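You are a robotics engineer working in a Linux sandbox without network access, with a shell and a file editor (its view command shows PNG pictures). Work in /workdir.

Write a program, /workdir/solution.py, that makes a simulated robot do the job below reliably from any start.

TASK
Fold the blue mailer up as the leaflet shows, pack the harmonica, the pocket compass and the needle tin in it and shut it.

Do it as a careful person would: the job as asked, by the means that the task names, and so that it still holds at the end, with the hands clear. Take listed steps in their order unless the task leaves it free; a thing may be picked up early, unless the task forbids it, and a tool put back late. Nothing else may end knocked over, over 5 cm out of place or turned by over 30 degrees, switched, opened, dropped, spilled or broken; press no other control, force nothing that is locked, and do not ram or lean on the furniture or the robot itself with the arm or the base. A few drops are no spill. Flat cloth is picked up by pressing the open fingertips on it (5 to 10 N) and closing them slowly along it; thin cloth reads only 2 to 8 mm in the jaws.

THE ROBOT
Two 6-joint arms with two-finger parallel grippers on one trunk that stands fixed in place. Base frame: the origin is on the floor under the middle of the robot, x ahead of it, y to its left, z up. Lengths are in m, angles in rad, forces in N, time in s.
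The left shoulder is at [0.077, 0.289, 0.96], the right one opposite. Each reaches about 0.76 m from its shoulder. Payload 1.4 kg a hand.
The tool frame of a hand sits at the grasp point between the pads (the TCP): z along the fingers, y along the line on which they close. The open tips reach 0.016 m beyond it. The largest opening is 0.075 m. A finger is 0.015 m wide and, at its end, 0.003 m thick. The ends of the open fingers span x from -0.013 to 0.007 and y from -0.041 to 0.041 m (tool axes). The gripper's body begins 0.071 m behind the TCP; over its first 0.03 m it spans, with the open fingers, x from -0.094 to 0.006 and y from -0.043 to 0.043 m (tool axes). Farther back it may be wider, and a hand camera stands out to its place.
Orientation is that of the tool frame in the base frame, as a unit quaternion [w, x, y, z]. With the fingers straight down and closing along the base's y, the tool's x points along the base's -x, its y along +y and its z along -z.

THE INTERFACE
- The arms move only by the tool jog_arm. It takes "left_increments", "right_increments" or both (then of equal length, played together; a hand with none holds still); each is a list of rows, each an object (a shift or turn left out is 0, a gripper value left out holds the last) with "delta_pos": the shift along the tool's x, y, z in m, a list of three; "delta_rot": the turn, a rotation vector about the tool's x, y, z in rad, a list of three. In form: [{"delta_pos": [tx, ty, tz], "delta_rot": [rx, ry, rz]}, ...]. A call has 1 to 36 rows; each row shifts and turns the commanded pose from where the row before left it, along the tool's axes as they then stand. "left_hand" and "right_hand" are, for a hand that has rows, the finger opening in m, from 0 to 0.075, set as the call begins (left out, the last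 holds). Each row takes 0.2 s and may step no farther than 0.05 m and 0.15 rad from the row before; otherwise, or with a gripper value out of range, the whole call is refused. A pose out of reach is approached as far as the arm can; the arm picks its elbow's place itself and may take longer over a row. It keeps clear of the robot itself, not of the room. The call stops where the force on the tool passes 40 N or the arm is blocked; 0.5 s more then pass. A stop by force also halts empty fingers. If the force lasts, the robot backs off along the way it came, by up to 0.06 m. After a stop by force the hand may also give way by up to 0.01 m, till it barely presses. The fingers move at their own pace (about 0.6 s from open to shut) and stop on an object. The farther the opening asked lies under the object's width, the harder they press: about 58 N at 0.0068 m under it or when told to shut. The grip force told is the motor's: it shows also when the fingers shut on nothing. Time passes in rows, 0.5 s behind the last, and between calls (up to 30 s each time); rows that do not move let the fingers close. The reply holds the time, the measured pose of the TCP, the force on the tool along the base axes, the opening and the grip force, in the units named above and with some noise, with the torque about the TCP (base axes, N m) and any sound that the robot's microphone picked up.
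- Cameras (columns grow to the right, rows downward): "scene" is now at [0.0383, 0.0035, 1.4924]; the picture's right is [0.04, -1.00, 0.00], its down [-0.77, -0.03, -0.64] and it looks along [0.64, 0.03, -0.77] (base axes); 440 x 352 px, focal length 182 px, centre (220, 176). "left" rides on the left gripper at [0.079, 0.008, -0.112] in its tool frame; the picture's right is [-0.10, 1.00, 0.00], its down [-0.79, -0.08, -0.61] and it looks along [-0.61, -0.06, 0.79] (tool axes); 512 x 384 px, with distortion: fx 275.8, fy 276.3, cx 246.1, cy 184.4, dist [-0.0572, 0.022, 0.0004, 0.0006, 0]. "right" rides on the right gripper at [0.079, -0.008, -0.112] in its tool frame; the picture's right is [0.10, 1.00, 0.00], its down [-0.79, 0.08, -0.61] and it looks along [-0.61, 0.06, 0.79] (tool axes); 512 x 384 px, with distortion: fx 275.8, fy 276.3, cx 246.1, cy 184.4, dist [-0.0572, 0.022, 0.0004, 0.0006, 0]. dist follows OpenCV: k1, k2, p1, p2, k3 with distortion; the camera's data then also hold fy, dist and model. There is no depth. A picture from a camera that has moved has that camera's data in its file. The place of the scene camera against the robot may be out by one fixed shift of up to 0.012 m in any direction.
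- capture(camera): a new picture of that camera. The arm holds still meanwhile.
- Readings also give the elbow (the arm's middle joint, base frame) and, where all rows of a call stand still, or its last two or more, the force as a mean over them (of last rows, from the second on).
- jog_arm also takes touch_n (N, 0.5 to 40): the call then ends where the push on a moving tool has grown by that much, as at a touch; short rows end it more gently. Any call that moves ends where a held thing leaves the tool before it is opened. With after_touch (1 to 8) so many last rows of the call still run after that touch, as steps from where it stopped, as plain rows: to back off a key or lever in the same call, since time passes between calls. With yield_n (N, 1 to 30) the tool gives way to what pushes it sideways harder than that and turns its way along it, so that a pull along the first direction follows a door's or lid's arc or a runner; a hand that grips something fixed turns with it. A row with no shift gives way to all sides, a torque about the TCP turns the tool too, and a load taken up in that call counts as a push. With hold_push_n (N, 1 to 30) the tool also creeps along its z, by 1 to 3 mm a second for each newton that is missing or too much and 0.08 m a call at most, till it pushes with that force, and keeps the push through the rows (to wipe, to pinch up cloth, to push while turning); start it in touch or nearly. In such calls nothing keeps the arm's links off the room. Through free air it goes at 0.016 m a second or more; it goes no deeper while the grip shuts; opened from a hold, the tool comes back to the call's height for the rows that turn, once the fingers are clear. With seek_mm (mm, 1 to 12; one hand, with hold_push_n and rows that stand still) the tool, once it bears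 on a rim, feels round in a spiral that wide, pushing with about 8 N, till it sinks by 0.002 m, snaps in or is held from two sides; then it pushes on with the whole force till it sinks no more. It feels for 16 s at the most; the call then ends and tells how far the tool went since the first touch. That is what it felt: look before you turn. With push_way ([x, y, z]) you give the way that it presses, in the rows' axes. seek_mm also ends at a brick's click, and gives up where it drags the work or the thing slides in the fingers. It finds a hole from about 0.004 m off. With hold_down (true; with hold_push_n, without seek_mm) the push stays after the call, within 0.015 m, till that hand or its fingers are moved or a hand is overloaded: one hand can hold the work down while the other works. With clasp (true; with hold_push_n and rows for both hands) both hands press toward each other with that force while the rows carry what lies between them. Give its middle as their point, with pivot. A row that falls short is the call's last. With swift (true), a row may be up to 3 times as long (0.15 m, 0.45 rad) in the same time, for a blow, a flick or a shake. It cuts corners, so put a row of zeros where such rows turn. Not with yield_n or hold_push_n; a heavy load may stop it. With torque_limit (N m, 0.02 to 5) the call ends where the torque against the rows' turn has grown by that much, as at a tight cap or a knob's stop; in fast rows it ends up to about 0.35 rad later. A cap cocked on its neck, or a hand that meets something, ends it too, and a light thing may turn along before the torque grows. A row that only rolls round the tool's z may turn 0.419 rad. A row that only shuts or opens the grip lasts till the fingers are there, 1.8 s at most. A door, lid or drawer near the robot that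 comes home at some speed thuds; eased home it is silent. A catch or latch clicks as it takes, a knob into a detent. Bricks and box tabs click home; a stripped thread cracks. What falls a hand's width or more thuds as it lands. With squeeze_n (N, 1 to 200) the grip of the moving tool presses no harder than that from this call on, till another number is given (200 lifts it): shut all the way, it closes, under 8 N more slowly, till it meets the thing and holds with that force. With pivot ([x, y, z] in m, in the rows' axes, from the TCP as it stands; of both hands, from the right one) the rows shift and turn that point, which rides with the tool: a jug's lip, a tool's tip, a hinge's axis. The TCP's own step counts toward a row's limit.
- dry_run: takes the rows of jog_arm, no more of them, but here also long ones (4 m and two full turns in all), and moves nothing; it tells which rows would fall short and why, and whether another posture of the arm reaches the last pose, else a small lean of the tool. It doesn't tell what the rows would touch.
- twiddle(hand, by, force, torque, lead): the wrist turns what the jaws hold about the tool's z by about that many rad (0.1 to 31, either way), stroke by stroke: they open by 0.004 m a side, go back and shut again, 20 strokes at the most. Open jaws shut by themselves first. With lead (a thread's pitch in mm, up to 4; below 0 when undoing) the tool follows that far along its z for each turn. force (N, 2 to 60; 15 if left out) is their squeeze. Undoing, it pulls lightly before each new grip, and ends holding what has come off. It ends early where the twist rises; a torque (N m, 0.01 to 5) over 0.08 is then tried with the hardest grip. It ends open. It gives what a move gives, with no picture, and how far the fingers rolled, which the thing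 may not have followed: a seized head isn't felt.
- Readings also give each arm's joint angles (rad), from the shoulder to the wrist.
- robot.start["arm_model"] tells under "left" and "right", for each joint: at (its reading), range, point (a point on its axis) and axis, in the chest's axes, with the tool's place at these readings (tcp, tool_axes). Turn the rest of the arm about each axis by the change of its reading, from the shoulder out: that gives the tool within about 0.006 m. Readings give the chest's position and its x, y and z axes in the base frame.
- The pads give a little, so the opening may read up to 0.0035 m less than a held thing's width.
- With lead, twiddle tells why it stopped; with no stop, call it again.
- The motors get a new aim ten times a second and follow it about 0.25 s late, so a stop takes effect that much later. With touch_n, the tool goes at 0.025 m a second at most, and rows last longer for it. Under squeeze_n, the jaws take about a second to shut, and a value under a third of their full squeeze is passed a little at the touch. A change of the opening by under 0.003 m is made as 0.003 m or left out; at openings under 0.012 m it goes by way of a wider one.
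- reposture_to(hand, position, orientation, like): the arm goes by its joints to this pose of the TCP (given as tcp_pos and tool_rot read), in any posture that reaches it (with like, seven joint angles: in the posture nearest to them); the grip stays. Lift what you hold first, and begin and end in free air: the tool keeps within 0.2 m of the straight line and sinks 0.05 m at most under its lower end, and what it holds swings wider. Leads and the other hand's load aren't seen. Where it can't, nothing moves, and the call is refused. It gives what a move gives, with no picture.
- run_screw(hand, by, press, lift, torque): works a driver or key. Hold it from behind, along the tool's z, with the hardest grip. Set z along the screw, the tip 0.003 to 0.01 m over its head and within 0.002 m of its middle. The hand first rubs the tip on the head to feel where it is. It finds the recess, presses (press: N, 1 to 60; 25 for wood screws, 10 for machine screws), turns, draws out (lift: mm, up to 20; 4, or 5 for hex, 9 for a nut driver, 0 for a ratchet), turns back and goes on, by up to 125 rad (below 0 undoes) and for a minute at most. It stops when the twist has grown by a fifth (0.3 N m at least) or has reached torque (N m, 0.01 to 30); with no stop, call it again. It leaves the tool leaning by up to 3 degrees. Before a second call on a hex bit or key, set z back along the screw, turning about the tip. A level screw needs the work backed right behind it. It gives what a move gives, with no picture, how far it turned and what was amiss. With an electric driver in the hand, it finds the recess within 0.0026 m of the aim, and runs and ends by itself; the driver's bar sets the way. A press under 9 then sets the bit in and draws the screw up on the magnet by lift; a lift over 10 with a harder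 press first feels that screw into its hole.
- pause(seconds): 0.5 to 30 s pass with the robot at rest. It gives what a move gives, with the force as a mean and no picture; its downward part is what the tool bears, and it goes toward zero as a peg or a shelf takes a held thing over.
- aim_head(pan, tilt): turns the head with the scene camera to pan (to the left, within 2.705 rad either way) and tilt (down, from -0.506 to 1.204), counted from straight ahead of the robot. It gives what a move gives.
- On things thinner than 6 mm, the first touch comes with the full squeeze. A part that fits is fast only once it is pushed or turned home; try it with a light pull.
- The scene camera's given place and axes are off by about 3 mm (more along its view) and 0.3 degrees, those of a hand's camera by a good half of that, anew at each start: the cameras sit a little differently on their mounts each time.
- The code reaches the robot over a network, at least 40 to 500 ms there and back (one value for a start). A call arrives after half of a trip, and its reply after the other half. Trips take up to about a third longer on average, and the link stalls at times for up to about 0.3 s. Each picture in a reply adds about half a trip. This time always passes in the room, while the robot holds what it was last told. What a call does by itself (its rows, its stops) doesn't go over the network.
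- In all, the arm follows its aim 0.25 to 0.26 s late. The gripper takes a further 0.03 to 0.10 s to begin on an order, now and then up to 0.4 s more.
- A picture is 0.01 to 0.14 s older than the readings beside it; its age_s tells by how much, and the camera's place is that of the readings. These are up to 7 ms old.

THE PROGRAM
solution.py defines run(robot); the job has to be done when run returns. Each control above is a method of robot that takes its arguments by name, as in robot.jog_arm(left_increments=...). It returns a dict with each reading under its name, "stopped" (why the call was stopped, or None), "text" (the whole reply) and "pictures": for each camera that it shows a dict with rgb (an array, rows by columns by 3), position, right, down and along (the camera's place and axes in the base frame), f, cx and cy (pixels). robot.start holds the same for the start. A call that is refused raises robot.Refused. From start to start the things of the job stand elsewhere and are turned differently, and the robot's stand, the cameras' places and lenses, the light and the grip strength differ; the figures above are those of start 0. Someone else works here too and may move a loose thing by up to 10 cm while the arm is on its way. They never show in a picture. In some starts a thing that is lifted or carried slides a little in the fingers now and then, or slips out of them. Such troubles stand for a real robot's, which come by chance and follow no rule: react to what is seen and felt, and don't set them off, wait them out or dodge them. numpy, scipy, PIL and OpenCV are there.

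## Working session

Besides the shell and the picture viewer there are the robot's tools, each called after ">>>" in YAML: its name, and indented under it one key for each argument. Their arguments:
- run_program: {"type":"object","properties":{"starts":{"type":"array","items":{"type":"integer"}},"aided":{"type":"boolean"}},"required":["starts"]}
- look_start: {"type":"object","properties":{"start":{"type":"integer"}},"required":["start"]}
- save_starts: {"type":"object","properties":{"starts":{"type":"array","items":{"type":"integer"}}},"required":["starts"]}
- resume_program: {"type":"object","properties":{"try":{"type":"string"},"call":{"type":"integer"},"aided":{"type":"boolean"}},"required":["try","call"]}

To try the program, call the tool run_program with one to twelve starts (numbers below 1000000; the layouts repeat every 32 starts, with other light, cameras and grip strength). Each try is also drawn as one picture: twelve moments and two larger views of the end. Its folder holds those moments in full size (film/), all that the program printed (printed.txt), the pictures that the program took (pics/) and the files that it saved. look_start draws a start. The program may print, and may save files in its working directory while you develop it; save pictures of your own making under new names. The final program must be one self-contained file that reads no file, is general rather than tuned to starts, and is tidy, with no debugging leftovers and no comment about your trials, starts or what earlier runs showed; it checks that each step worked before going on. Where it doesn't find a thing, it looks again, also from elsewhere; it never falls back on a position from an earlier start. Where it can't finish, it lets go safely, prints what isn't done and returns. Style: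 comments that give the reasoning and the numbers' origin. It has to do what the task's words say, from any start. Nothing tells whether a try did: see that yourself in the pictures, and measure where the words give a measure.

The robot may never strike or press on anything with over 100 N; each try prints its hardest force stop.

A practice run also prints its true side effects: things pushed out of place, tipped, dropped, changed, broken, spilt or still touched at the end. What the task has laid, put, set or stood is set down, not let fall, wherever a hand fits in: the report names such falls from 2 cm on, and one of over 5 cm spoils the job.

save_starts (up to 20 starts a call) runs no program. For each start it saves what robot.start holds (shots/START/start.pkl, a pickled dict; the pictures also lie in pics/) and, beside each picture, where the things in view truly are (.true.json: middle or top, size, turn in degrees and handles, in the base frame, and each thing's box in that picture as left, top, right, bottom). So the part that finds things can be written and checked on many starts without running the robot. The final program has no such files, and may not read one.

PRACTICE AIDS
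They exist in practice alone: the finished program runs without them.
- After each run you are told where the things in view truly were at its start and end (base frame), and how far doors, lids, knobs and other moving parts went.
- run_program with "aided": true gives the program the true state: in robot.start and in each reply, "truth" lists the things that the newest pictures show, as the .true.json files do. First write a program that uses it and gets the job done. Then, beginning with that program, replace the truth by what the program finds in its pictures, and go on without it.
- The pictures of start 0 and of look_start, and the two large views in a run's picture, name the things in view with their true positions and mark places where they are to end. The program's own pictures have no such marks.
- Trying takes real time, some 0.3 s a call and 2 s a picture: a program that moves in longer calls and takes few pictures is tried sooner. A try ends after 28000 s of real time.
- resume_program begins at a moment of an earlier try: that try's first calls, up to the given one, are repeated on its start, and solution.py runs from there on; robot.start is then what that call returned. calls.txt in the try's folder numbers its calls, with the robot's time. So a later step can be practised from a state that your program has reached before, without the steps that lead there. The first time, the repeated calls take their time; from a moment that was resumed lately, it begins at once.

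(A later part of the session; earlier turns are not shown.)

>>> run_program:
  starts: [32,33,35,38]
  aided: true

```text
start 32: the program ran to its end; ended at 1860 s after 1681 calls; force stops 0; side effects: none; picture: runs/076_start32/film.png
truly, at the start (base frame, m): blue mailer middle [0.397, 0.024, 0.741], turned -75.0 degrees; harmonica middle [0.457, -0.278, 0.748], turned -58.0 degrees; blue mailer inside top [0.401, 0.025, 0.743], turned -75.0 degrees; pocket compass middle [0.553, -0.219, 0.748], turned 12.0 degrees; needle tin middle [0.441, 0.24, 0.748], turned -14.0 degrees; blue mailer left front ear middle [0.29, 0.106, 0.741], turned to -0.0 degrees (shut 90.0, open 0.0); blue mailer left outer wall middle [0.365, 0.14, 0.741], turned to -0.0 degrees (shut 90.0, open 0.0); blue mailer left wall top middle [0.356, 0.173, 0.741], turned to -0.0 degrees (shut 90.0, open 0.0); blue mailer left inner wall middle [0.347, 0.206, 0.741], turned to -0.0 degrees (shut 90.0, open 0.0); blue mailer right front ear middle [0.346, -0.101, 0.741], turned to -0.0 degrees (shut 90.0, open 0.0); blue mailer right inner wall middle [0.447, -0.158, 0.741], turned to -0.0 degrees (shut 90.0, open 0.0); blue mailer right wall top middle [0.438, -0.126, 0.741], turned to -0.0 degrees (shut 90.0, open 0.0); blue mailer front wall middle [0.317, 0.002, 0.741], turned to 0.0 degrees (shut 90.0, open 0.0); blue mailer right outer wall middle [0.428, -0.092, 0.741], turned to -0.0 degrees (shut 90.0, open 0.0); blue mailer left back ear middle [0.447, 0.149, 0.741], turned to 0.0 degrees (shut 90.0, open 0.0); blue mailer back wall middle [0.477, 0.046, 0.741], turned to -0.0 degrees (shut 90.0, open 0.0)
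truly, at the end (base frame, m): blue mailer middle [0.432, 0.075, 0.741], turned -60.0 degrees; harmonica middle [0.458, 0.081, 0.751], turned 119.0 degrees; pocket compass middle [0.425, 0.04, 0.751], turned 77.0 degrees; needle tin middle [0.399, 0.094, 0.751], turned 30.0 degrees; blue mailer left wall top middle [0.389, 0.148, 0.804], turned to 91.0 degrees (shut 90.0, open 0.0); blue mailer left lid wing middle [0.391, 0.138, 0.814], turned to 93.7 degrees (shut 90.0, open 0.0); blue mailer left outer wall middle [0.387, 0.151, 0.773], turned to 89.6 degrees (shut 90.0, open 0.0); blue mailer left inner wall middle [0.391, 0.145, 0.774], turned to 88.3 degrees (shut 90.0, open 0.0); blue mailer tuck flap middle [0.38, 0.045, 0.857], turned to 43.4 degrees (shut 90.0, open 0.0); blue mailer lid middle [0.44, 0.079, 0.833], turned to 54.1 degrees (shut 90.0, open 0.0); copper shield can middle [0.405, -0.57, 0.773], turned -90.0 degrees; blue mailer back wall middle [0.476, 0.1, 0.773], turned to 91.2 degrees (shut 90.0, open 0.0); blue mailer front wall middle [0.388, 0.049, 0.773], turned to 90.9 degrees (shut 90.0, open 0.0); silvered amplifier tube middle [0.527, -0.582, 0.79], turned -90.0 degrees; blue mailer right lid wing middle [0.465, 0.009, 0.814], turned to 99.0 degrees (shut 90.0, open 0.0); copper shield can middle [0.405, -0.66, 0.773], turned -90.0 degrees
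truly, parts that move: blue mailer left front ear turns from 90 (shut) to 0 (open) degrees: -0 at the start, -26.8 to 146.3 on the way, 89.5 at the end; blue mailer left outer wall turns from 90 (shut) to 0 (open) degrees: -0 at the start, -0 to 90.4 on the way, 89.6 at the end; blue mailer left wall top turns from 90 (shut) to 0 (open) degrees: -0 at the start, -0.1 to 98.4 on the way, 91 at the end; blue mailer left inner wall turns from 90 (shut) to 0 (open) degrees: -0 at the start, -0.1 to 109.9 on the way, 88.3 at the end; blue mailer right front ear turns from 90 (shut) to 0 (open) degrees: -0 at the start, -26.8 to 142.7 on the way, 89.4 at the end; blue mailer right inner wall turns from 90 (shut) to 0 (open) degrees: -0 at the start, -0.1 to 110.4 on the way, 86 at the end; blue mailer right wall top turns from 90 (shut) to 0 (open) degrees: -0 at the start, -0 to 99.6 on the way, 91.5 at the end; blue mailer front wall turns from 90 (shut) to 0 (open) degrees: 0 at the start, 0 to 146.1 on the way, 90.9 at the end
solution.py:889: RuntimeWarning: invalid value encountered in divide
  return (slope ** 2).sum(2) / ((np.abs(slope) ** 2).sum(2) + least ** 2)
1298 trouble: the lid stands at 55 degrees only @ check:1929<shut:2039
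1428 trouble: the lid stands at 55 degrees only @ check:1929<shut:2039
1557 trouble: the lid stands at 55 degrees only @ check:1929<shut:2039
1680 trouble: the lid stands at 55 degrees only @ check:1929<shut:2039
TROUBLE the lid stands at 55 degrees only @ insist:2089<steps:2147

start 33: the program ran to its end; ended at 1607 s after 1211 calls; force stops 1, the hardest at 40 N; side effects: none; picture: runs/076_start33/film.png
truly, at the start (base frame, m): blue mailer middle [0.46, 0.112, 0.741], turned -35.0 degrees; harmonica middle [0.298, -0.165, 0.748], turned -158.0 degrees; blue mailer inside top [0.462, 0.115, 0.743], turned -35.0 degrees; pocket compass middle [0.421, -0.272, 0.748], turned 25.0 degrees; needle tin middle [0.307, 0.453, 0.748], turned 146.0 degrees; blue mailer left inner wall middle [0.305, 0.22, 0.741], turned to -0.0 degrees (shut 90.0, open 0.0); blue mailer left wall top middle [0.333, 0.2, 0.741], turned to -0.0 degrees (shut 90.0, open 0.0); blue mailer left outer wall middle [0.362, 0.18, 0.741], turned to -0.0 degrees (shut 90.0, open 0.0); blue mailer left back ear middle [0.418, 0.24, 0.741], turned to 0.0 degrees (shut 90.0, open 0.0); blue mailer front wall middle [0.413, 0.044, 0.741], turned to 0.0 degrees (shut 90.0, open 0.0); blue mailer left front ear middle [0.325, 0.106, 0.741], turned to -0.0 degrees (shut 90.0, open 0.0); blue mailer right front ear middle [0.502, -0.017, 0.741], turned to -0.0 degrees (shut 90.0, open 0.0); blue mailer left lid wing middle [0.472, 0.304, 0.741], turned to 0.0 degrees (shut 90.0, open 0.0); blue mailer back wall middle [0.508, 0.18, 0.741], turned to -0.0 degrees (shut 90.0, open 0.0); blue mailer lid middle [0.554, 0.247, 0.741], turned to -0.0 degrees (shut 90.0, open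 0.0); blue mailer right outer wall middle [0.559, 0.043, 0.741], turned to -0.0 degrees (shut 90.0, open 0.0)
truly, at the end (base frame, m): blue mailer left wall top middle [0.391, 0.17, 0.804], turned to 92.0 degrees (shut 90.0, open 0.0); copper shield can middle [0.355, -0.47, 0.773], turned -90.0 degrees; blue mailer left outer wall middle [0.391, 0.173, 0.773], turned to 89.6 degrees (shut 90.0, open 0.0); blue mailer left inner wall middle [0.391, 0.166, 0.774], turned to 87.3 degrees (shut 90.0, open 0.0); blue mailer left lid wing middle [0.391, 0.157, 0.78], turned to 101.4 degrees (shut 90.0, open 0.0); silvered amplifier tube middle [0.477, -0.482, 0.79], turned -90.0 degrees; copper shield can middle [0.355, -0.56, 0.773], turned -90.0 degrees; blue mailer lid middle [0.384, 0.085, 0.802], turned to 91.5 degrees (shut 90.0, open 0.0); blue mailer front wall middle [0.332, 0.089, 0.773], turned to 89.2 degrees (shut 90.0, open 0.0); blue mailer tuck flap middle [0.335, 0.089, 0.772], turned to 88.1 degrees (shut 90.0, open 0.0); silvered amplifier tube middle [0.543, -0.449, 0.79], turned -90.0 degrees; amber detector tube middle [0.477, -0.548, 0.79], turned -90.0 degrees; blue mailer back wall middle [0.435, 0.081, 0.773], turned to 91.2 degrees (shut 90.0, open 0.0); silvered amplifier tube middle [0.543, -0.515, 0.79], turned -90.0 degrees; tube holder middle [0.51, -0.515, 0.748], turned -90.0 degrees; blue mailer right wall top middle [0.377, 0.0, 0.804], turned to 91.8 degrees (shut 90.0, open 0.0)
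truly, parts that move: blue mailer left inner wall turns from 90 (shut) to 0 (open) degrees: -0 at the start, -0.1 to 111.5 on the way, 87.3 at the end; blue mailer left wall top turns from 90 (shut) to 0 (open) degrees: -0 at the start, -0.1 to 99.7 on the way, 92 at the end; blue mailer left outer wall turns from 90 (shut) to 0 (open) degrees: -0 at the start, -0 to 90.5 on the way, 89.6 at the end; blue mailer left back ear turns from 90 (shut) to 0 (open) degrees: 0 at the start, -30.2 to 142 on the way, 89.5 at the end; blue mailer front wall turns from 90 (shut) to 0 (open) degrees: 0 at the start, -0.1 to 154.5 on the way, 89.2 at the end; blue mailer left front ear turns from 90 (shut) to 0 (open) degrees: -0 at the start, -56.5 to 149.6 on the way, 89.4 at the end; blue mailer right front ear turns from 90 (shut) to 0 (open) degrees: -0 at the start, -56.5 to 148.2 on the way, 89.4 at the end; blue mailer left lid wing turns from 90 (shut) to 0 (open) degrees: 0 at the start, 0 to 169.4 on the way, 101.4 at the end
solution.py:889: RuntimeWarning: invalid value encountered in divide
  return (slope ** 2).sum(2) / ((np.abs(slope) ** 2).sum(2) + least ** 2)
all steps done

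start 35: the program ran to its end; ended at 2157 s after 1624 calls; force stops 0; side effects: none; picture: runs/076_start35/film.png
truly, at the start (base frame, m): blue mailer middle [0.475, 0.105, 0.741], turned -94.0 degrees; harmonica middle [0.5, -0.221, 0.748], turned -31.0 degrees; blue mailer inside top [0.479, 0.105, 0.743], turned -94.0 degrees; pocket compass middle [0.356, -0.31, 0.748], turned 62.0 degrees; needle tin middle [0.379, 0.451, 0.748], turned 154.0 degrees; blue mailer right front ear middle [0.386, 0.003, 0.741], turned to -0.0 degrees (shut 90.0, open 0.0); blue mailer right inner wall middle [0.462, -0.083, 0.741], turned to -0.0 degrees (shut 90.0, open 0.0); blue mailer right wall top middle [0.465, -0.049, 0.741], turned to -0.0 degrees (shut 90.0, open 0.0); blue mailer right outer wall middle [0.467, -0.015, 0.741], turned to -0.0 degrees (shut 90.0, open 0.0); blue mailer left front ear middle [0.4, 0.218, 0.741], turned to -0.0 degrees (shut 90.0, open 0.0); blue mailer front wall middle [0.392, 0.111, 0.741], turned to 0.0 degrees (shut 90.0, open 0.0); blue mailer right back ear middle [0.549, -0.007, 0.741], turned to 0.0 degrees (shut 90.0, open 0.0); blue mailer left outer wall middle [0.482, 0.225, 0.741], turned to -0.0 degrees (shut 90.0, open 0.0); blue mailer left wall top middle [0.484, 0.26, 0.741], turned to -0.0 degrees (shut 90.0, open 0.0); blue mailer left inner wall middle [0.487, 0.294, 0.741], turned to -0.0 degrees (shut 90.0, open 0.0); blue mailer back wall middle [0.558, 0.1, 0.741], turned to -0.0 degrees (shut 90.0, open 0.0)
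truly, at the end (base frame, m): blue mailer middle [0.485, 0.053, 0.741], turned -88.0 degrees; harmonica middle [0.501, 0.039, 0.751], turned 91.0 degrees; blue mailer inside top [0.489, 0.053, 0.743], turned -88.0 degrees; needle tin middle [0.461, 0.082, 0.751], turned -179.0 degrees; copper shield can middle [0.405, -0.52, 0.773], turned -90.0 degrees; blue mailer left wall top middle [0.482, 0.138, 0.804], turned to 91.4 degrees (shut 90.0, open 0.0); blue mailer left lid wing middle [0.478, 0.125, 0.814], turned to 100.8 degrees (shut 90.0, open 0.0); blue mailer left outer wall middle [0.481, 0.141, 0.773], turned to 89.6 degrees (shut 90.0, open 0.0); blue mailer tuck flap middle [0.427, 0.051, 0.852], turned to 53.5 degrees (shut 90.0, open 0.0); silvered amplifier tube middle [0.527, -0.532, 0.79], turned -90.0 degrees; copper shield can middle [0.405, -0.61, 0.773], turned -90.0 degrees; blue mailer lid middle [0.494, 0.053, 0.833], turned to 53.9 degrees (shut 90.0, open 0.0); blue mailer front wall middle [0.434, 0.051, 0.773], turned to 90.9 degrees (shut 90.0, open 0.0); silvered amplifier tube middle [0.593, -0.499, 0.79], turned -90.0 degrees; blue mailer right wall top middle [0.488, -0.032, 0.805], turned to 86.4 degrees (shut 90.0, open 0.0); blue mailer right lid wing middle [0.484, -0.02, 0.814], turned to 100.4 degrees (shut 90.0, open 0.0)
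truly, parts that move: blue mailer right front ear turns from 90 (shut) to 0 (open) degrees: -0 at the start, -13.4 to 146.2 on the way, 89.4 at the end; blue mailer right inner wall turns from 90 (shut) to 0 (open) degrees: -0 at the start, -0 to 110.4 on the way, 92.6 at the end; blue mailer right wall top turns from 90 (shut) to 0 (open) degrees: -0 at the start, -0.1 to 90.2 on the way, 86.4 at the end; blue mailer right outer wall turns from 90 (shut) to 0 (open) degrees: -0 at the start, -0 to 90.4 on the way, 89.6 at the end; blue mailer left front ear turns from 90 (shut) to 0 (open) degrees: -0 at the start, -13.4 to 145.8 on the way, 89.5 at the end; blue mailer front wall turns from 90 (shut) to 0 (open) degrees: 0 at the start, 0 to 141.4 on the way, 90.9 at the end; blue mailer right back ear turns from 90 (shut) to 0 (open) degrees: 0 at the start, -31 to 142.8 on the way, 89.4 at the end; blue mailer left outer wall turns from 90 (shut) to 0 (open) degrees: -0 at the start, -0.1 to 90.4 on the way, 89.6 at the end
solution.py:889: RuntimeWarning: invalid value encountered in divide
  return (slope ** 2).sum(2) / ((np.abs(slope) ** 2).sum(2) + least ** 2)
1258 trouble: the lid stands at 55 degrees only @ check:1929<shut:2039
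1380 trouble: the lid stands at 55 degrees only @ check:1929<shut:2039
1501 trouble: the lid stands at 55 degrees only @ check:1929<shut:2039
1622 trouble: the lid stands at 55 degrees only @ check:1929<shut:2039
TROUBLE the lid stands at 55 degrees only @ insist:2089<steps:2147

start 38: the program ran to its end; ended at 1602 s after 1369 calls; force stops 0; side effects: none; picture: runs/076_start38/film.png
truly, at the start (base frame, m): blue mailer middle [0.488, -0.032, 0.741], turned -156.0 degrees; harmonica middle [0.371, -0.204, 0.748], turned 18.0 degrees; blue mailer inside top [0.49, -0.036, 0.743], turned -156.0 degrees; pocket compass middle [0.561, -0.352, 0.748], turned -64.0 degrees; needle tin middle [0.396, 0.155, 0.748], turned -142.0 degrees; blue mailer right lid wing middle [0.465, -0.223, 0.741], turned to 0.0 degrees (shut 90.0, open 0.0); blue mailer right back ear middle [0.424, -0.151, 0.741], turned to 0.0 degrees (shut 90.0, open 0.0); blue mailer right inner wall middle [0.316, -0.111, 0.741], turned to -0.0 degrees (shut 90.0, open 0.0); blue mailer right wall top middle [0.347, -0.097, 0.741], turned to -0.0 degrees (shut 90.0, open 0.0); blue mailer right outer wall middle [0.379, -0.082, 0.741], turned to -0.0 degrees (shut 90.0, open 0.0); blue mailer lid middle [0.556, -0.182, 0.741], turned to -0.0 degrees (shut 90.0, open 0.0); blue mailer back wall middle [0.522, -0.108, 0.741], turned to -0.0 degrees (shut 90.0, open 0.0); blue mailer right front ear middle [0.356, -0.003, 0.741], turned to -0.0 degrees (shut 90.0, open 0.0); blue mailer tuck flap middle [0.588, -0.253, 0.741], turned to -0.0 degrees (shut 90.0, open 0.0); blue mailer front wall middle [0.454, 0.043, 0.741], turned to 0.0 degrees (shut 90.0, open 0.0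); blue mailer left lid wing middle [0.647, -0.141, 0.741], turned to 0.0 degrees (shut 90.0, open 0.0)
truly, at the end (base frame, m): blue mailer left wall top middle [0.426, 0.171, 0.804], turned to 93.1 degrees (shut 90.0, open 0.0); blue mailer left outer wall middle [0.426, 0.174, 0.773], turned to 89.6 degrees (shut 90.0, open 0.0); blue mailer left lid wing middle [0.427, 0.161, 0.779], turned to 92.8 degrees (shut 90.0, open 0.0); blue mailer left inner wall middle [0.426, 0.167, 0.773], turned to 86.2 degrees (shut 90.0, open 0.0); blue mailer front wall middle [0.367, 0.09, 0.773], turned to 89.2 degrees (shut 90.0, open 0.0); blue mailer lid middle [0.419, 0.086, 0.802], turned to 91.5 degrees (shut 90.0, open 0.0); blue mailer tuck flap middle [0.37, 0.09, 0.772], turned to 88.1 degrees (shut 90.0, open 0.0); copper shield can middle [0.405, -0.57, 0.773], turned -90.0 degrees; blue mailer back wall middle [0.47, 0.082, 0.773], turned to 91.2 degrees (shut 90.0, open 0.0); blue mailer right wall top middle [0.412, 0.001, 0.804], turned to 93.0 degrees (shut 90.0, open 0.0); blue mailer right lid wing middle [0.415, 0.014, 0.78], turned to 102.6 degrees (shut 90.0, open 0.0); silvered amplifier tube middle [0.527, -0.582, 0.79], turned -90.0 degrees; blue mailer right inner wall middle [0.413, 0.005, 0.773], turned to 86.3 degrees (shut 90.0, open 0.0); blue mailer right outer wall middle [0.412, -0.003, 0.773], turned to 89.6 degrees (shut 90.0, open 0.0); copper shield can middle [0.405, -0.66, 0.773], turned -90.0 degrees; silvered amplifier tube middle [0.593, -0.549, 0.79], turned -90.0 degrees
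truly, parts that move: blue mailer right lid wing turns from 90 (shut) to 0 (open) degrees: 0 at the start, -0.3 to 171.3 on the way, 102.6 at the end; blue mailer right back ear turns from 90 (shut) to 0 (open) degrees: 0 at the start, -27.9 to 145.1 on the way, 89.5 at the end; blue mailer right inner wall turns from 90 (shut) to 0 (open) degrees: -0 at the start, -0 to 106 on the way, 86.3 at the end; blue mailer right wall top turns from 90 (shut) to 0 (open) degrees: -0 at the start, -0.1 to 99.6 on the way, 93 at the end; blue mailer right outer wall turns from 90 (shut) to 0 (open) degrees: -0 at the start, -0 to 90.4 on the way, 89.6 at the end; blue mailer lid turns from 90 (shut) to 0 (open) degrees: -0 at the start, -23.4 to 91.5 on the way, 91.5 at the end; blue mailer back wall turns from 90 (shut) to 0 (open) degrees: -0 at the start, -0.1 to 147 on the way, 91.2 at the end; blue mailer right front ear turns from 90 (shut) to 0 (open) degrees: -0 at the start, -27.9 to 148.1 on the way, 89.4 at the end
solution.py:889: RuntimeWarning: invalid value encountered in divide
  return (slope ** 2).sum(2) / ((np.abs(slope) ** 2).sum(2) + least ** 2)
1021 trouble: stopped in row 8 (left hand): the held thing left the tool; the commanded pose is now the measured one @ follow:383<travel:1107<pack:142
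all steps done
```

```bash
cd /workdir; cat > nt.sh <<'E'
#!/bin/bash
# usage: nt.sh run from to [width]
sed -n "/===== $2/,/===== ${3:-zzz}/p" runs/$1/notes.txt | sed -E 's/ (lfe|lbe|rfe|rbe|low|lwt|liw|row|rwt|riw)=(8[5-9]|9[0-4])(\([-+][0-9]\))?//g' | cut -c1-${4:-170}
E
chmod +x nt.sh; ./nt.sh 076_start32 left_wing | head -62
```

```text
1029 ===== left_wing
1035 M pinch<pinch_tuck err 2 4 0.4 (prior 0 0 0.1) fw=89 bw=89 l=-8 tf=18(-3) misfit 0.15
1038 M pinch<pinch_tuck err 2 4 0.4 (prior 0 0 0.1) fw=89 bw=89 l=-8 tf=18(-3) misfit 0.15
1048    pinch tuck flap right 2.0
1054 M push_flap<fold_wing err 3 2 -0.1 (prior 3 4 0.4) fw=89 bw=90 l=-6(+3) tf=16 misfit 0.12
1057 M push_flap<fold_wing err 3 2 -0.2 (prior 3 4 0.4) fw=89 bw=90 l=-6(+3) tf=16 misfit 0.12
1093 M check<fold_wing err 1 5 -0.6 (prior -4 12 0.8) fw=90 bw=90 l=-7(+3) tf=16(-3) llw=94 misfit 0.10
1096 == checkpoint left_wing t 1340.7
1096 ===== right_wing
1103 M pinch<pinch_tuck err 2 -2 -0.5 (prior -0 5 -1.6) fw=90 bw=90 l=-6 tf=16(-5) llw=94(+6) rlw=-0(-3) misfit 0.14
1106 M pinch<pinch_tuck err 2 -2 -0.6 (prior -0 5 -1.6) fw=90 bw=90 l=-6 tf=16(-7) llw=94(+7) rlw=-0(-3) misfit 0.14
1116    pinch tuck flap left 2.0
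1122 M push_flap<fold_wing err 0 -1 -1.1 (prior 0 -3 -0.6) fw=90 bw=90 l=-8 tf=18 llw=94(+7) misfit 0.06
1157 M check<fold_wing err 2 -2 -0.7 (prior -2 -3 -1.1) fw=90 bw=90 l=-7 tf=18 llw=94(+8) rlw=100(-3) misfit 0.06
1165    >> 1433.5 stopped in row 24 (left hand): the arm was blocked; the commanded pose is now the measured one
1165    .. left ahead 111 mm 22 deg [ 0.  4.  3. 15.  1.  2.]
1166    >> 1435.7 stopped in row 5 (left hand): the arm was blocked; the commanded pose is now the measured one
1166    .. left ahead 111 mm 23 deg [-1.  4.  2. 17. -0.  2.]
1172 == checkpoint right_wing t 1449.4
1172 ===== shut
1178 M close_lid<shut err 1 -0 -0.3 (prior -0 -1 -0.0) fw=90 bw=90 l=-6 tf=49 llw=94(+9) rlw=100(-6) misfit 0.11
1181 M close_lid<shut err 1 -0 -0.4 (prior -0 -1 -0.0) fw=90 bw=90 l=-6 tf=49 llw=94(+9) rlw=100(-6) misfit 0.11
1188   w 0 fw=90 bw=90 l=-4 tf=63 llw=94 rlw=100 box [-1.  0.] 0.0 | at [ 21  18 189] push [-0.6 -0.  -0.8] lag [ 8 -3 -2]
1190   w 2 fw=90 bw=90 l=-4 tf=74 llw=94 rlw=100 box [-1.  0.] 0.0 | at [ 20  19 181] push [ 0.1 -0.  -2.3] lag [ 5 -4  1]
1192   w 4 fw=90 bw=90 l=-4 tf=77 llw=94 rlw=100 box [-1.  0.] 0.0 | at [ 19  19 178] push [ 0.8 -0.  -2.4] lag [ 2 -4  0]
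1194   w 6 fw=90 bw=90 l=-4 tf=85 llw=94 rlw=100 box [-1.  0.] 0.0 | at [ 18  19 173] push [ 1.3 -0.  -2.5] lag [ 0 -4  0]
1196   w 8 fw=90 bw=90 l=-5 tf=88 llw=94 rlw=100 box [-1.  0.] 0.0 | at [ 18  19 171] push [ 1.7 -0.  -2.3] lag [-2 -4 -4]
1198   w 10 fw=90 bw=90 l=-5 tf=99 llw=94 rlw=100 box [-1.  0.] 0.0 | at [ 18  19 163] push [ 2.  -0.  -2.9] lag [-5 -4 -3]
1200   w 12 fw=90 bw=90 l=-4 tf=108 llw=94 rlw=100 box [-1.  0.] 0.0 | at [ 18  19 156] push [ 2.1 -0.  -3.2] lag [-8 -4 -3]
1202   w 14 fw=90 bw=90 l=-2 tf=115 llw=94 rlw=100 box [-1.  0.] 0.0 | at [ 16  19 150] push [ 1.7  0.  -3.7] lag [-6 -4  0]
1204   w 40 fw=90 bw=90 l=3 tf=115 llw=94 rlw=100 box [-1.  0.] 0.0 | at [  8  19 147] push [-0.2 -0.  -1. ] lag [ 4 -4 -4]
1206   w 0 fw=90 bw=90 l=10 tf=115 llw=94 rlw=100 box [-1.  0.] 0.0 | at [ -2  19 140] push [ 0.1  0.  -2.4] lag [ 8 -4 -2]
1208   w 2 fw=90 bw=91 l=14 tf=115 llw=94 rlw=100 box [-1.  0.] 0.0 | at [ -8  19 136] push [ 0.8 -0.  -3.5] lag [ 7 -4 -3]
1210   w 4 fw=90 bw=91 l=20 tf=115 llw=94 rlw=100 box [-1.  0.] 0.0 | at [-15  19 130] push [ 2.  -0.  -4.7] lag [ 7 -4 -2]
1212   w 6 fw=90 bw=91 l=27 tf=115 llw=94 rlw=100 box [11. -1.] 0.0 | at [-14  18 121] push [ 3.7  0.  -5.9] lag [ 0 -3  0]
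1214   w 8 fw=90 bw=91 l=30 tf=115 llw=94 rlw=100 box [12. -1.] 0.0 | at [-13  19 117] push [ 4.2 -0.  -5.5] lag [-7 -4 -3]
1216   w 10 fw=90 bw=91 l=34 tf=115 llw=94 rlw=100 box [12. -1.] 0.0 | at [-16  19 111] push [ 3.9 -0.  -5.2] lag [-8 -4 -6]
1218   w 12 fw=90 bw=91 l=37 tf=115 llw=94 rlw=100 box [12. -1.] 0.0 | at [-19  18 108] push [ 3.6 -0.  -5.7] lag [-8 -3 -6]
1221 M close_lid<shut err 0 2 -0.2 (prior -12 1 1.6) fw=90 bw=91 l=37 tf=115(-3) llw=94(+9) rlw=100(-10) misfit 0.11
1224 M close_lid<shut err 2 2 -0.3 (prior -12 1 1.6) fw=90 bw=91 l=37 tf=115(-5) llw=94(+9) rlw=100(-24) misfit 0.10
1226   w 0 fw=90 bw=91 l=57 tf=109 llw=94 rlw=99 box [18. -1.] 0.0 | at [-23  20  87] push [ 2.9 -0.  -6.4] lag [-4 -5 14]
1228   w 1 fw=90 bw=91 l=53 tf=105 llw=94 rlw=99 box [18. -1.] 0.0 | at [-25  19  93] push [-1.2 -0.   1.1] lag [-3 -4  9]
1229    >> 1483.9 stopped in row 1 (left hand): the held thing left the tool; the commanded pose is now the measured one
1232   w 2 fw=90 bw=91 l=43 tf=86 llw=94 rlw=99 box [16. -2.] 0.0 | at [-32  15 115] push [-2.9 -0.   4.5] lag [  3   0 -14]
1234   w 3 fw=90 bw=91 l=45 tf=90 llw=94 rlw=99 box [16. -2.] 0.0 | at [-32  16 110] push [ 1.2 -0.  -2.4] lag [  2  -1 -13]
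1236   w 4 fw=90 bw=91 l=48 tf=92 llw=94 rlw=99 box [16. -2.] 0.0 | at [-33  15 105] push [ 3.  -0.  -6.5] lag [  2   0 -12]
1238   w 5 fw=90 bw=91 l=54 tf=87 llw=94 rlw=99 box [16. -2.] 0.0 | at [-39  15  96] push [ 2.   0.  -7.8] lag [ 8  0 -6]
1240   w 6 fw=90 bw=91 l=60 tf=81 llw=94 rlw=99 box [16. -2.] 0.0 | at [-43  16  89] push [ 1.4  0.  -8.6] lag [11 -1 -2]
1242   w 7 fw=90 bw=91 l=66 tf=73 llw=94 rlw=99 box [14. -0.] 0.0 | at [-49  21  81] push [ 1.1  0.  -9.3] lag [15 -6  2]
1244   w 8 fw=90 bw=91 l=71 tf=68 llw=94 rlw=99 box [13.  1.] 0.0 | at [-52  25  75] push [ 1.1  0.  -9.7] lag [ 18 -10   6]
1246   w 9 fw=90 bw=91 l=75 tf=68 llw=94 rlw=99 box [13.  1.] 0.0 | at [-54  25  69] push [ 1.4  0.  -9.7] lag [ 19 -10   8]
1248   w 10 fw=90 bw=91 l=78 tf=68 llw=94 rlw=99 box [13.  1.] 0.0 | at [-54  26  65] push [ 1.9 -0.  -9.3] lag [ 19 -11  10]
1250   w 11 fw=90 bw=91 l=83 tf=66 llw=94 rlw=99 box [13.  1.] 0.0 | at [-55  26  57] push [ 2.5 -0.  -8.6] lag [ 20 -11  15]
1252   w 0 fw=90 bw=91 l=84 tf=64 llw=94 rlw=99 box [22.  1.] 0.0 | at [-40  29  52] push [ 4.1 -0.  -6.1] lag [  5 -14  12]
1254   w 2 fw=91 bw=91 l=82 tf=67 llw=94 rlw=99 box [23. -1.] 0.0 | at [-39  25  53] push [0.1 0.  0.7] lag [  3 -10   8]
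1256   w 48 fw=91 bw=91 l=70 tf=68 llw=94 rlw=99 box [ 38. -13.] 0.0 | at [ 8  6 95] push [-3.3  0.   5. ] lag [-11   9  -8]
1258   w 54 fw=90 bw=91 l=72 tf=68 llw=94 rlw=99 box [ 35. -12.] 0.0 | at [-1  7 93] push [-4.4 -0.   5.2] lag [-1  8 -6]
1260   w 66 fw=90 bw=91 l=74 tf=68 llw=94 rlw=99 box [ 33. -11.] 0.0 | at [-4  9 89] push [-3.4  0.   3.2] lag [ 1  6 -2]
1262   w 0 fw=91 bw=91 l=84 tf=62 llw=94 rlw=99 box [25. -6.] 0.0 | at [-18  15  73] push [-3.4 -0.   0.4] lag [13  0  8]
1264   w 2 fw=91 bw=91 l=86 tf=54 llw=94 rlw=99 box [25. -6.] 0.0 | at [-17  14  71] push [-2.6  0.   1.1] lag [12  1  4]
1266   w 4 fw=91 bw=91 l=86 tf=50 llw=94 rlw=99 box [25. -6.] 0.0 | at [-17  15  70] push [-1.3  0.   0.6] lag [11  0 -1]
1268   w 6 fw=91 bw=91 l=87 tf=43 llw=94 rlw=99 box [25. -6.] 0.0 | at [-16  16  69] push [ 1.1 -0.  -1.9] lag [10 -1 -6]
```

```bash
cd /workdir; ./nt.sh 076_start35 left_wing | head -62
```

```text
1003 ===== left_wing
1009 M pinch<pinch_tuck err 3 2 0.7 (prior 2 -2 0.1) fw=89 bw=89 l=-9(+3) tf=19(-4) llw=0(-5) misfit 0.16
1012 M pinch<pinch_tuck err 3 2 0.8 (prior 2 -2 0.1) fw=89 bw=89 l=-9(+3) tf=19(-4) llw=0(-5) misfit 0.17
1022    pinch tuck flap right 2.2
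1027 M push_flap<fold_wing err 2 -0 0.2 (prior 3 3 -0.2) fw=89 bw=90 l=-8 tf=18 rlw=-0(+3) misfit 0.12
1030 M push_flap<fold_wing err 3 -0 -0.3 (prior 3 3 -0.2) fw=89 bw=90 l=-8(+3) tf=18(-3) misfit 0.11
1065 M check<fold_wing err 1 2 -0.7 (prior 2 4 -0.3) fw=90 bw=90 l=-8 tf=18 llw=102 misfit 0.10
1068 M check<fold_wing err 1 2 -0.7 (prior 2 4 -0.3) fw=90 bw=90 l=-8 tf=18 llw=102 misfit 0.10
1071 == checkpoint left_wing t 1527.4
1071 ===== right_wing
1077 M pinch<pinch_tuck err 3 -2 -1.3 (prior 1 2 -0.7) fw=90 bw=90 l=-8(+4) tf=18(-3) llw=102(+7) rlw=-0(-4) misfit 0.11
1080 M pinch<pinch_tuck err 3 -2 -1.3 (prior 1 2 -0.7) fw=90 bw=90 l=-8(+4) tf=18(-4) llw=102(+7) rlw=-0(-4) misfit 0.12
1088    pinch tuck flap left 2.2
1094 M push_flap<fold_wing err 4 -1 -0.7 (prior 2 -3 -0.3) fw=90 bw=90 l=-8(+4) tf=18(-3) llw=102(+7) misfit 0.06
1129 M check<fold_wing err 1 -2 0.1 (prior 1 -5 -0.7) fw=90 bw=90 l=-8(+3) tf=17 llw=102(+7) rlw=101(-7) misfit 0.05
1137    >> 1629.6 stopped in row 24 (left hand): the arm was blocked; the commanded pose is now the measured one
1138    >> 1631.9 stopped in row 5 (left hand): the arm was blocked; the commanded pose is now the measured one
1144 == checkpoint right_wing t 1646.8
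1144 ===== shut
1150 M close_lid<shut err 3 -2 -0.1 (prior 2 -1 0.0) fw=90 bw=90 l=-8 tf=51 llw=102(+6) rlw=101(-12) misfit 0.10
1157   w 0 fw=90 bw=90 l=-5 tf=60 llw=102 rlw=101 box [-3.  2.] 0.0 | at [ 28  17 189] push [-0.6  0.  -0.8] lag [ 3 -2 -2]
1159   w 2 fw=90 bw=90 l=-5 tf=68 llw=102 rlw=101 box [-3.  2.] 0.0 | at [ 24  17 184] push [-0.4 -0.  -2.2] lag [ 3 -2 -1]
1161   w 4 fw=90 bw=90 l=-5 tf=77 llw=102 rlw=101 box [-3.  2.] 0.0 | at [ 22  17 178] push [ 0. -0. -3.] lag [ 1 -2  0]
1163   w 6 fw=90 bw=90 l=-5 tf=82 llw=102 rlw=101 box [-3.  2.] 0.0 | at [ 21  17 175] push [ 0.5  0.  -2.9] lag [-1 -2 -1]
1165   w 8 fw=90 bw=90 l=-5 tf=88 llw=102 rlw=101 box [-3.  2.] 0.0 | at [ 20  17 170] push [ 0.9  0.  -3.2] lag [-3 -2 -3]
1167   w 10 fw=90 bw=90 l=-4 tf=98 llw=102 rlw=101 box [-3.  2.] 0.0 | at [ 19  17 164] push [ 1.3  0.  -3.7] lag [-6 -2 -3]
1169   w 12 fw=90 bw=90 l=-3 tf=111 llw=101 rlw=101 box [-3.  2.] 0.0 | at [ 18  17 156] push [ 1.5 -0.  -4.2] lag [-7 -2 -3]
1171   w 14 fw=90 bw=90 l=-2 tf=115 llw=101 rlw=101 box [-3.  2.] 0.0 | at [ 17  17 151] push [ 1.2 -0.  -4.7] lag [-8 -2 -2]
1173   w 40 fw=90 bw=90 l=0 tf=115 llw=101 rlw=101 box [-3.  2.] 0.0 | at [ 13  16 150] push [-0.2 -0.  -1. ] lag [ 0 -1 -7]
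1175   w 0 fw=90 bw=90 l=12 tf=115 llw=101 rlw=101 box [-3.  2.] 0.0 | at [ -3  17 142] push [-0.1  0.  -3.4] lag [ 9 -2 -3]
1177   w 2 fw=90 bw=91 l=16 tf=115 llw=101 rlw=101 box [-3.  2.] 0.0 | at [ -9  17 136] push [ 0.9  0.  -5. ] lag [ 8 -2 -3]
1179   w 4 fw=90 bw=91 l=25 tf=115 llw=101 rlw=101 box [-3.  2.] 0.0 | at [-19  17 127] push [ 2.4 -0.  -6.5] lag [11 -2 -1]
1181   w 6 fw=90 bw=91 l=24 tf=115 llw=101 rlw=101 box [17.  0.] 0.0 | at [ -4  18 124] push [ 3.9  0.  -5.8] lag [-10  -3  -3]
1183   w 8 fw=90 bw=91 l=28 tf=115 llw=101 rlw=101 box [17.  0.] 0.0 | at [ -6  17 120] push [ 3.1 -0.  -5.2] lag [-14  -2  -6]
1185   w 10 fw=90 bw=91 l=33 tf=112 llw=101 rlw=101 box [17.  0.] 0.0 | at [-13  17 113] push [ 2.  0. -5.] lag [-11  -2  -8]
1187   w 12 fw=90 bw=91 l=43 tf=104 llw=101 rlw=101 box [17.  0.] 0.0 | at [-24  19 105] push [ 1.3  0.  -5.7] lag [-4 -4 -4]
1190 M close_lid<shut err -1 0 0.1 (prior -17 -0 4.9) fw=90 bw=91 l=43 tf=104 llw=101(+8) rlw=101(-23) misfit 0.09
1192   w 0 fw=90 bw=91 l=61 tf=94 llw=101 rlw=101 box [13.  3.] 0.0 | at [-38  20  88] push [ 1.3 -0.  -6.6] lag [11 -5 13]
1194   w 1 fw=90 bw=91 l=60 tf=94 llw=101 rlw=101 box [13.  3.] 0.0 | at [-39  21  88] push [ 0.5 -0.  -2.3] lag [11 -6 14]
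1196   w 2 fw=90 bw=91 l=46 tf=86 llw=101 rlw=101 box [23. -5.] 0.0 | at [-26  10 112] push [-0.4 -0.   2.2] lag [ -3   5 -12]
1198   w 3 fw=90 bw=91 l=49 tf=88 llw=101 rlw=101 box [23. -5.] 0.0 | at [-27  10 106] push [ 1.7 -0.  -2.2] lag [ -3   5 -10]
1200   w 4 fw=90 bw=91 l=52 tf=89 llw=101 rlw=101 box [24. -4.] 0.0 | at [-29  11  99] push [ 3.6  0.  -5.9] lag [-2  4 -6]
1202   w 5 fw=90 bw=91 l=55 tf=88 llw=101 rlw=101 box [24. -4.] 0.0 | at [-30  12  94] push [ 3.2  0.  -6.4] lag [-1  3 -5]
1204   w 6 fw=90 bw=91 l=59 tf=84 llw=101 rlw=101 box [24. -4.] 0.0 | at [-33  13  88] push [ 2.9  0.  -6.9] lag [ 1  2 -1]
1206   w 7 fw=90 bw=91 l=62 tf=82 llw=101 rlw=101 box [24. -4.] 0.0 | at [-35  12  86] push [ 2.9  0.  -7.1] lag [ 2  3 -2]
1208   w 8 fw=90 bw=91 l=63 tf=81 llw=101 rlw=101 box [24. -4.] 0.0 | at [-36  13  83] push [ 2.8 -0.  -7.4] lag [ 2  2 -2]
1210   w 9 fw=90 bw=91 l=66 tf=79 llw=101 rlw=101 box [24. -4.] 0.0 | at [-37  13  78] push [ 2.6  0.  -7.8] lag [3 2 0]
1212   w 10 fw=90 bw=91 l=68 tf=78 llw=101 rlw=101 box [24. -4.] 0.0 | at [-38  12  75] push [ 2.7 -0.  -8. ] lag [ 4  3 -1]
1214   w 11 fw=90 bw=91 l=77 tf=68 llw=101 rlw=101 box [24. -4.] 0.0 | at [-44  15  63] push [ 2.6 -0.  -8.5] lag [9 0 8]
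1216   w 0 fw=90 bw=91 l=82 tf=68 llw=101 rlw=101 box [24. -4.] 0.0 | at [-45  15  55] push [ 3.1 -0.  -6.6] lag [9 0 9]
1218   w 2 fw=90 bw=91 l=81 tf=69 llw=101 rlw=101 box [24. -4.] 0.0 | at [-41  16  55] push [ 3.   0.  -4.3] lag [ 6 -1  5]
1220   w 48 fw=90 bw=91 l=72 tf=69 llw=101 rlw=101 box [32. -7.] 0.0 | at [ 7 15 88] push [ 2.9  0.  -3.4] lag [-8  0 -3]
1222   w 54 fw=90 bw=91 l=73 tf=68 llw=101 rlw=101 box [28. -6.] 0.0 | at [ 3 13 87] push [ 0.4 -0.  -1.5] lag [-4  2 -1]
1224   w 66 fw=90 bw=91 l=74 tf=68 llw=101 rlw=101 box [24. -5.] 0.0 | at [-1 14 86] push [-0.5  0.  -0.8] lag [-1  1  0]
1226   w 0 fw=90 bw=91 l=79 tf=68 llw=101 rlw=101 box [21. -5.] 0.0 | at [-8 13 79] push [-1.1 -0.  -2. ] lag [4 2 2]
1228   w 2 fw=90 bw=91 l=83 tf=65 llw=101 rlw=101 box [21. -5.] 0.0 | at [-9 13 74] push [-0.6 -0.  -2. ] lag [3 2 1]
1230   w 4 fw=90 bw=91 l=85 tf=58 llw=101 rlw=101 box [21. -5.] 0.0 | at [-8 13 71] push [ 0.   0.  -2.2] lag [ 2  2 -2]
1232   w 6 fw=91 bw=91 l=86 tf=52 llw=101 rlw=101 box [21. -5.] 0.0 | at [-9 13 68] push [ 1.4  0.  -3.7] lag [ 3  2 -6]
1234   w 8 fw=91 bw=91 l=86 tf=46 llw=101 rlw=101 box [21. -5.] 0.0 | at [-8 14 67] push [ 3.5 -0.  -7.2] lag [ 2  1 -7]
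1242 M hold<press_lid err 2 1 0.5 (prior -21 7 -2.9) fw=91 bw=91 l=53(+38) tf=55(+29) llw=101(+8) rlw=101(-23) misfit 0.03
1247 M hold<press_lid err 1 1 0.6 (prior 2 1 0.5) fw=91 bw=91 l=53(+38) tf=55(+29) llw=101(+8) rlw=101(-20) misfit 0.02
1254    lid height 66.5
```

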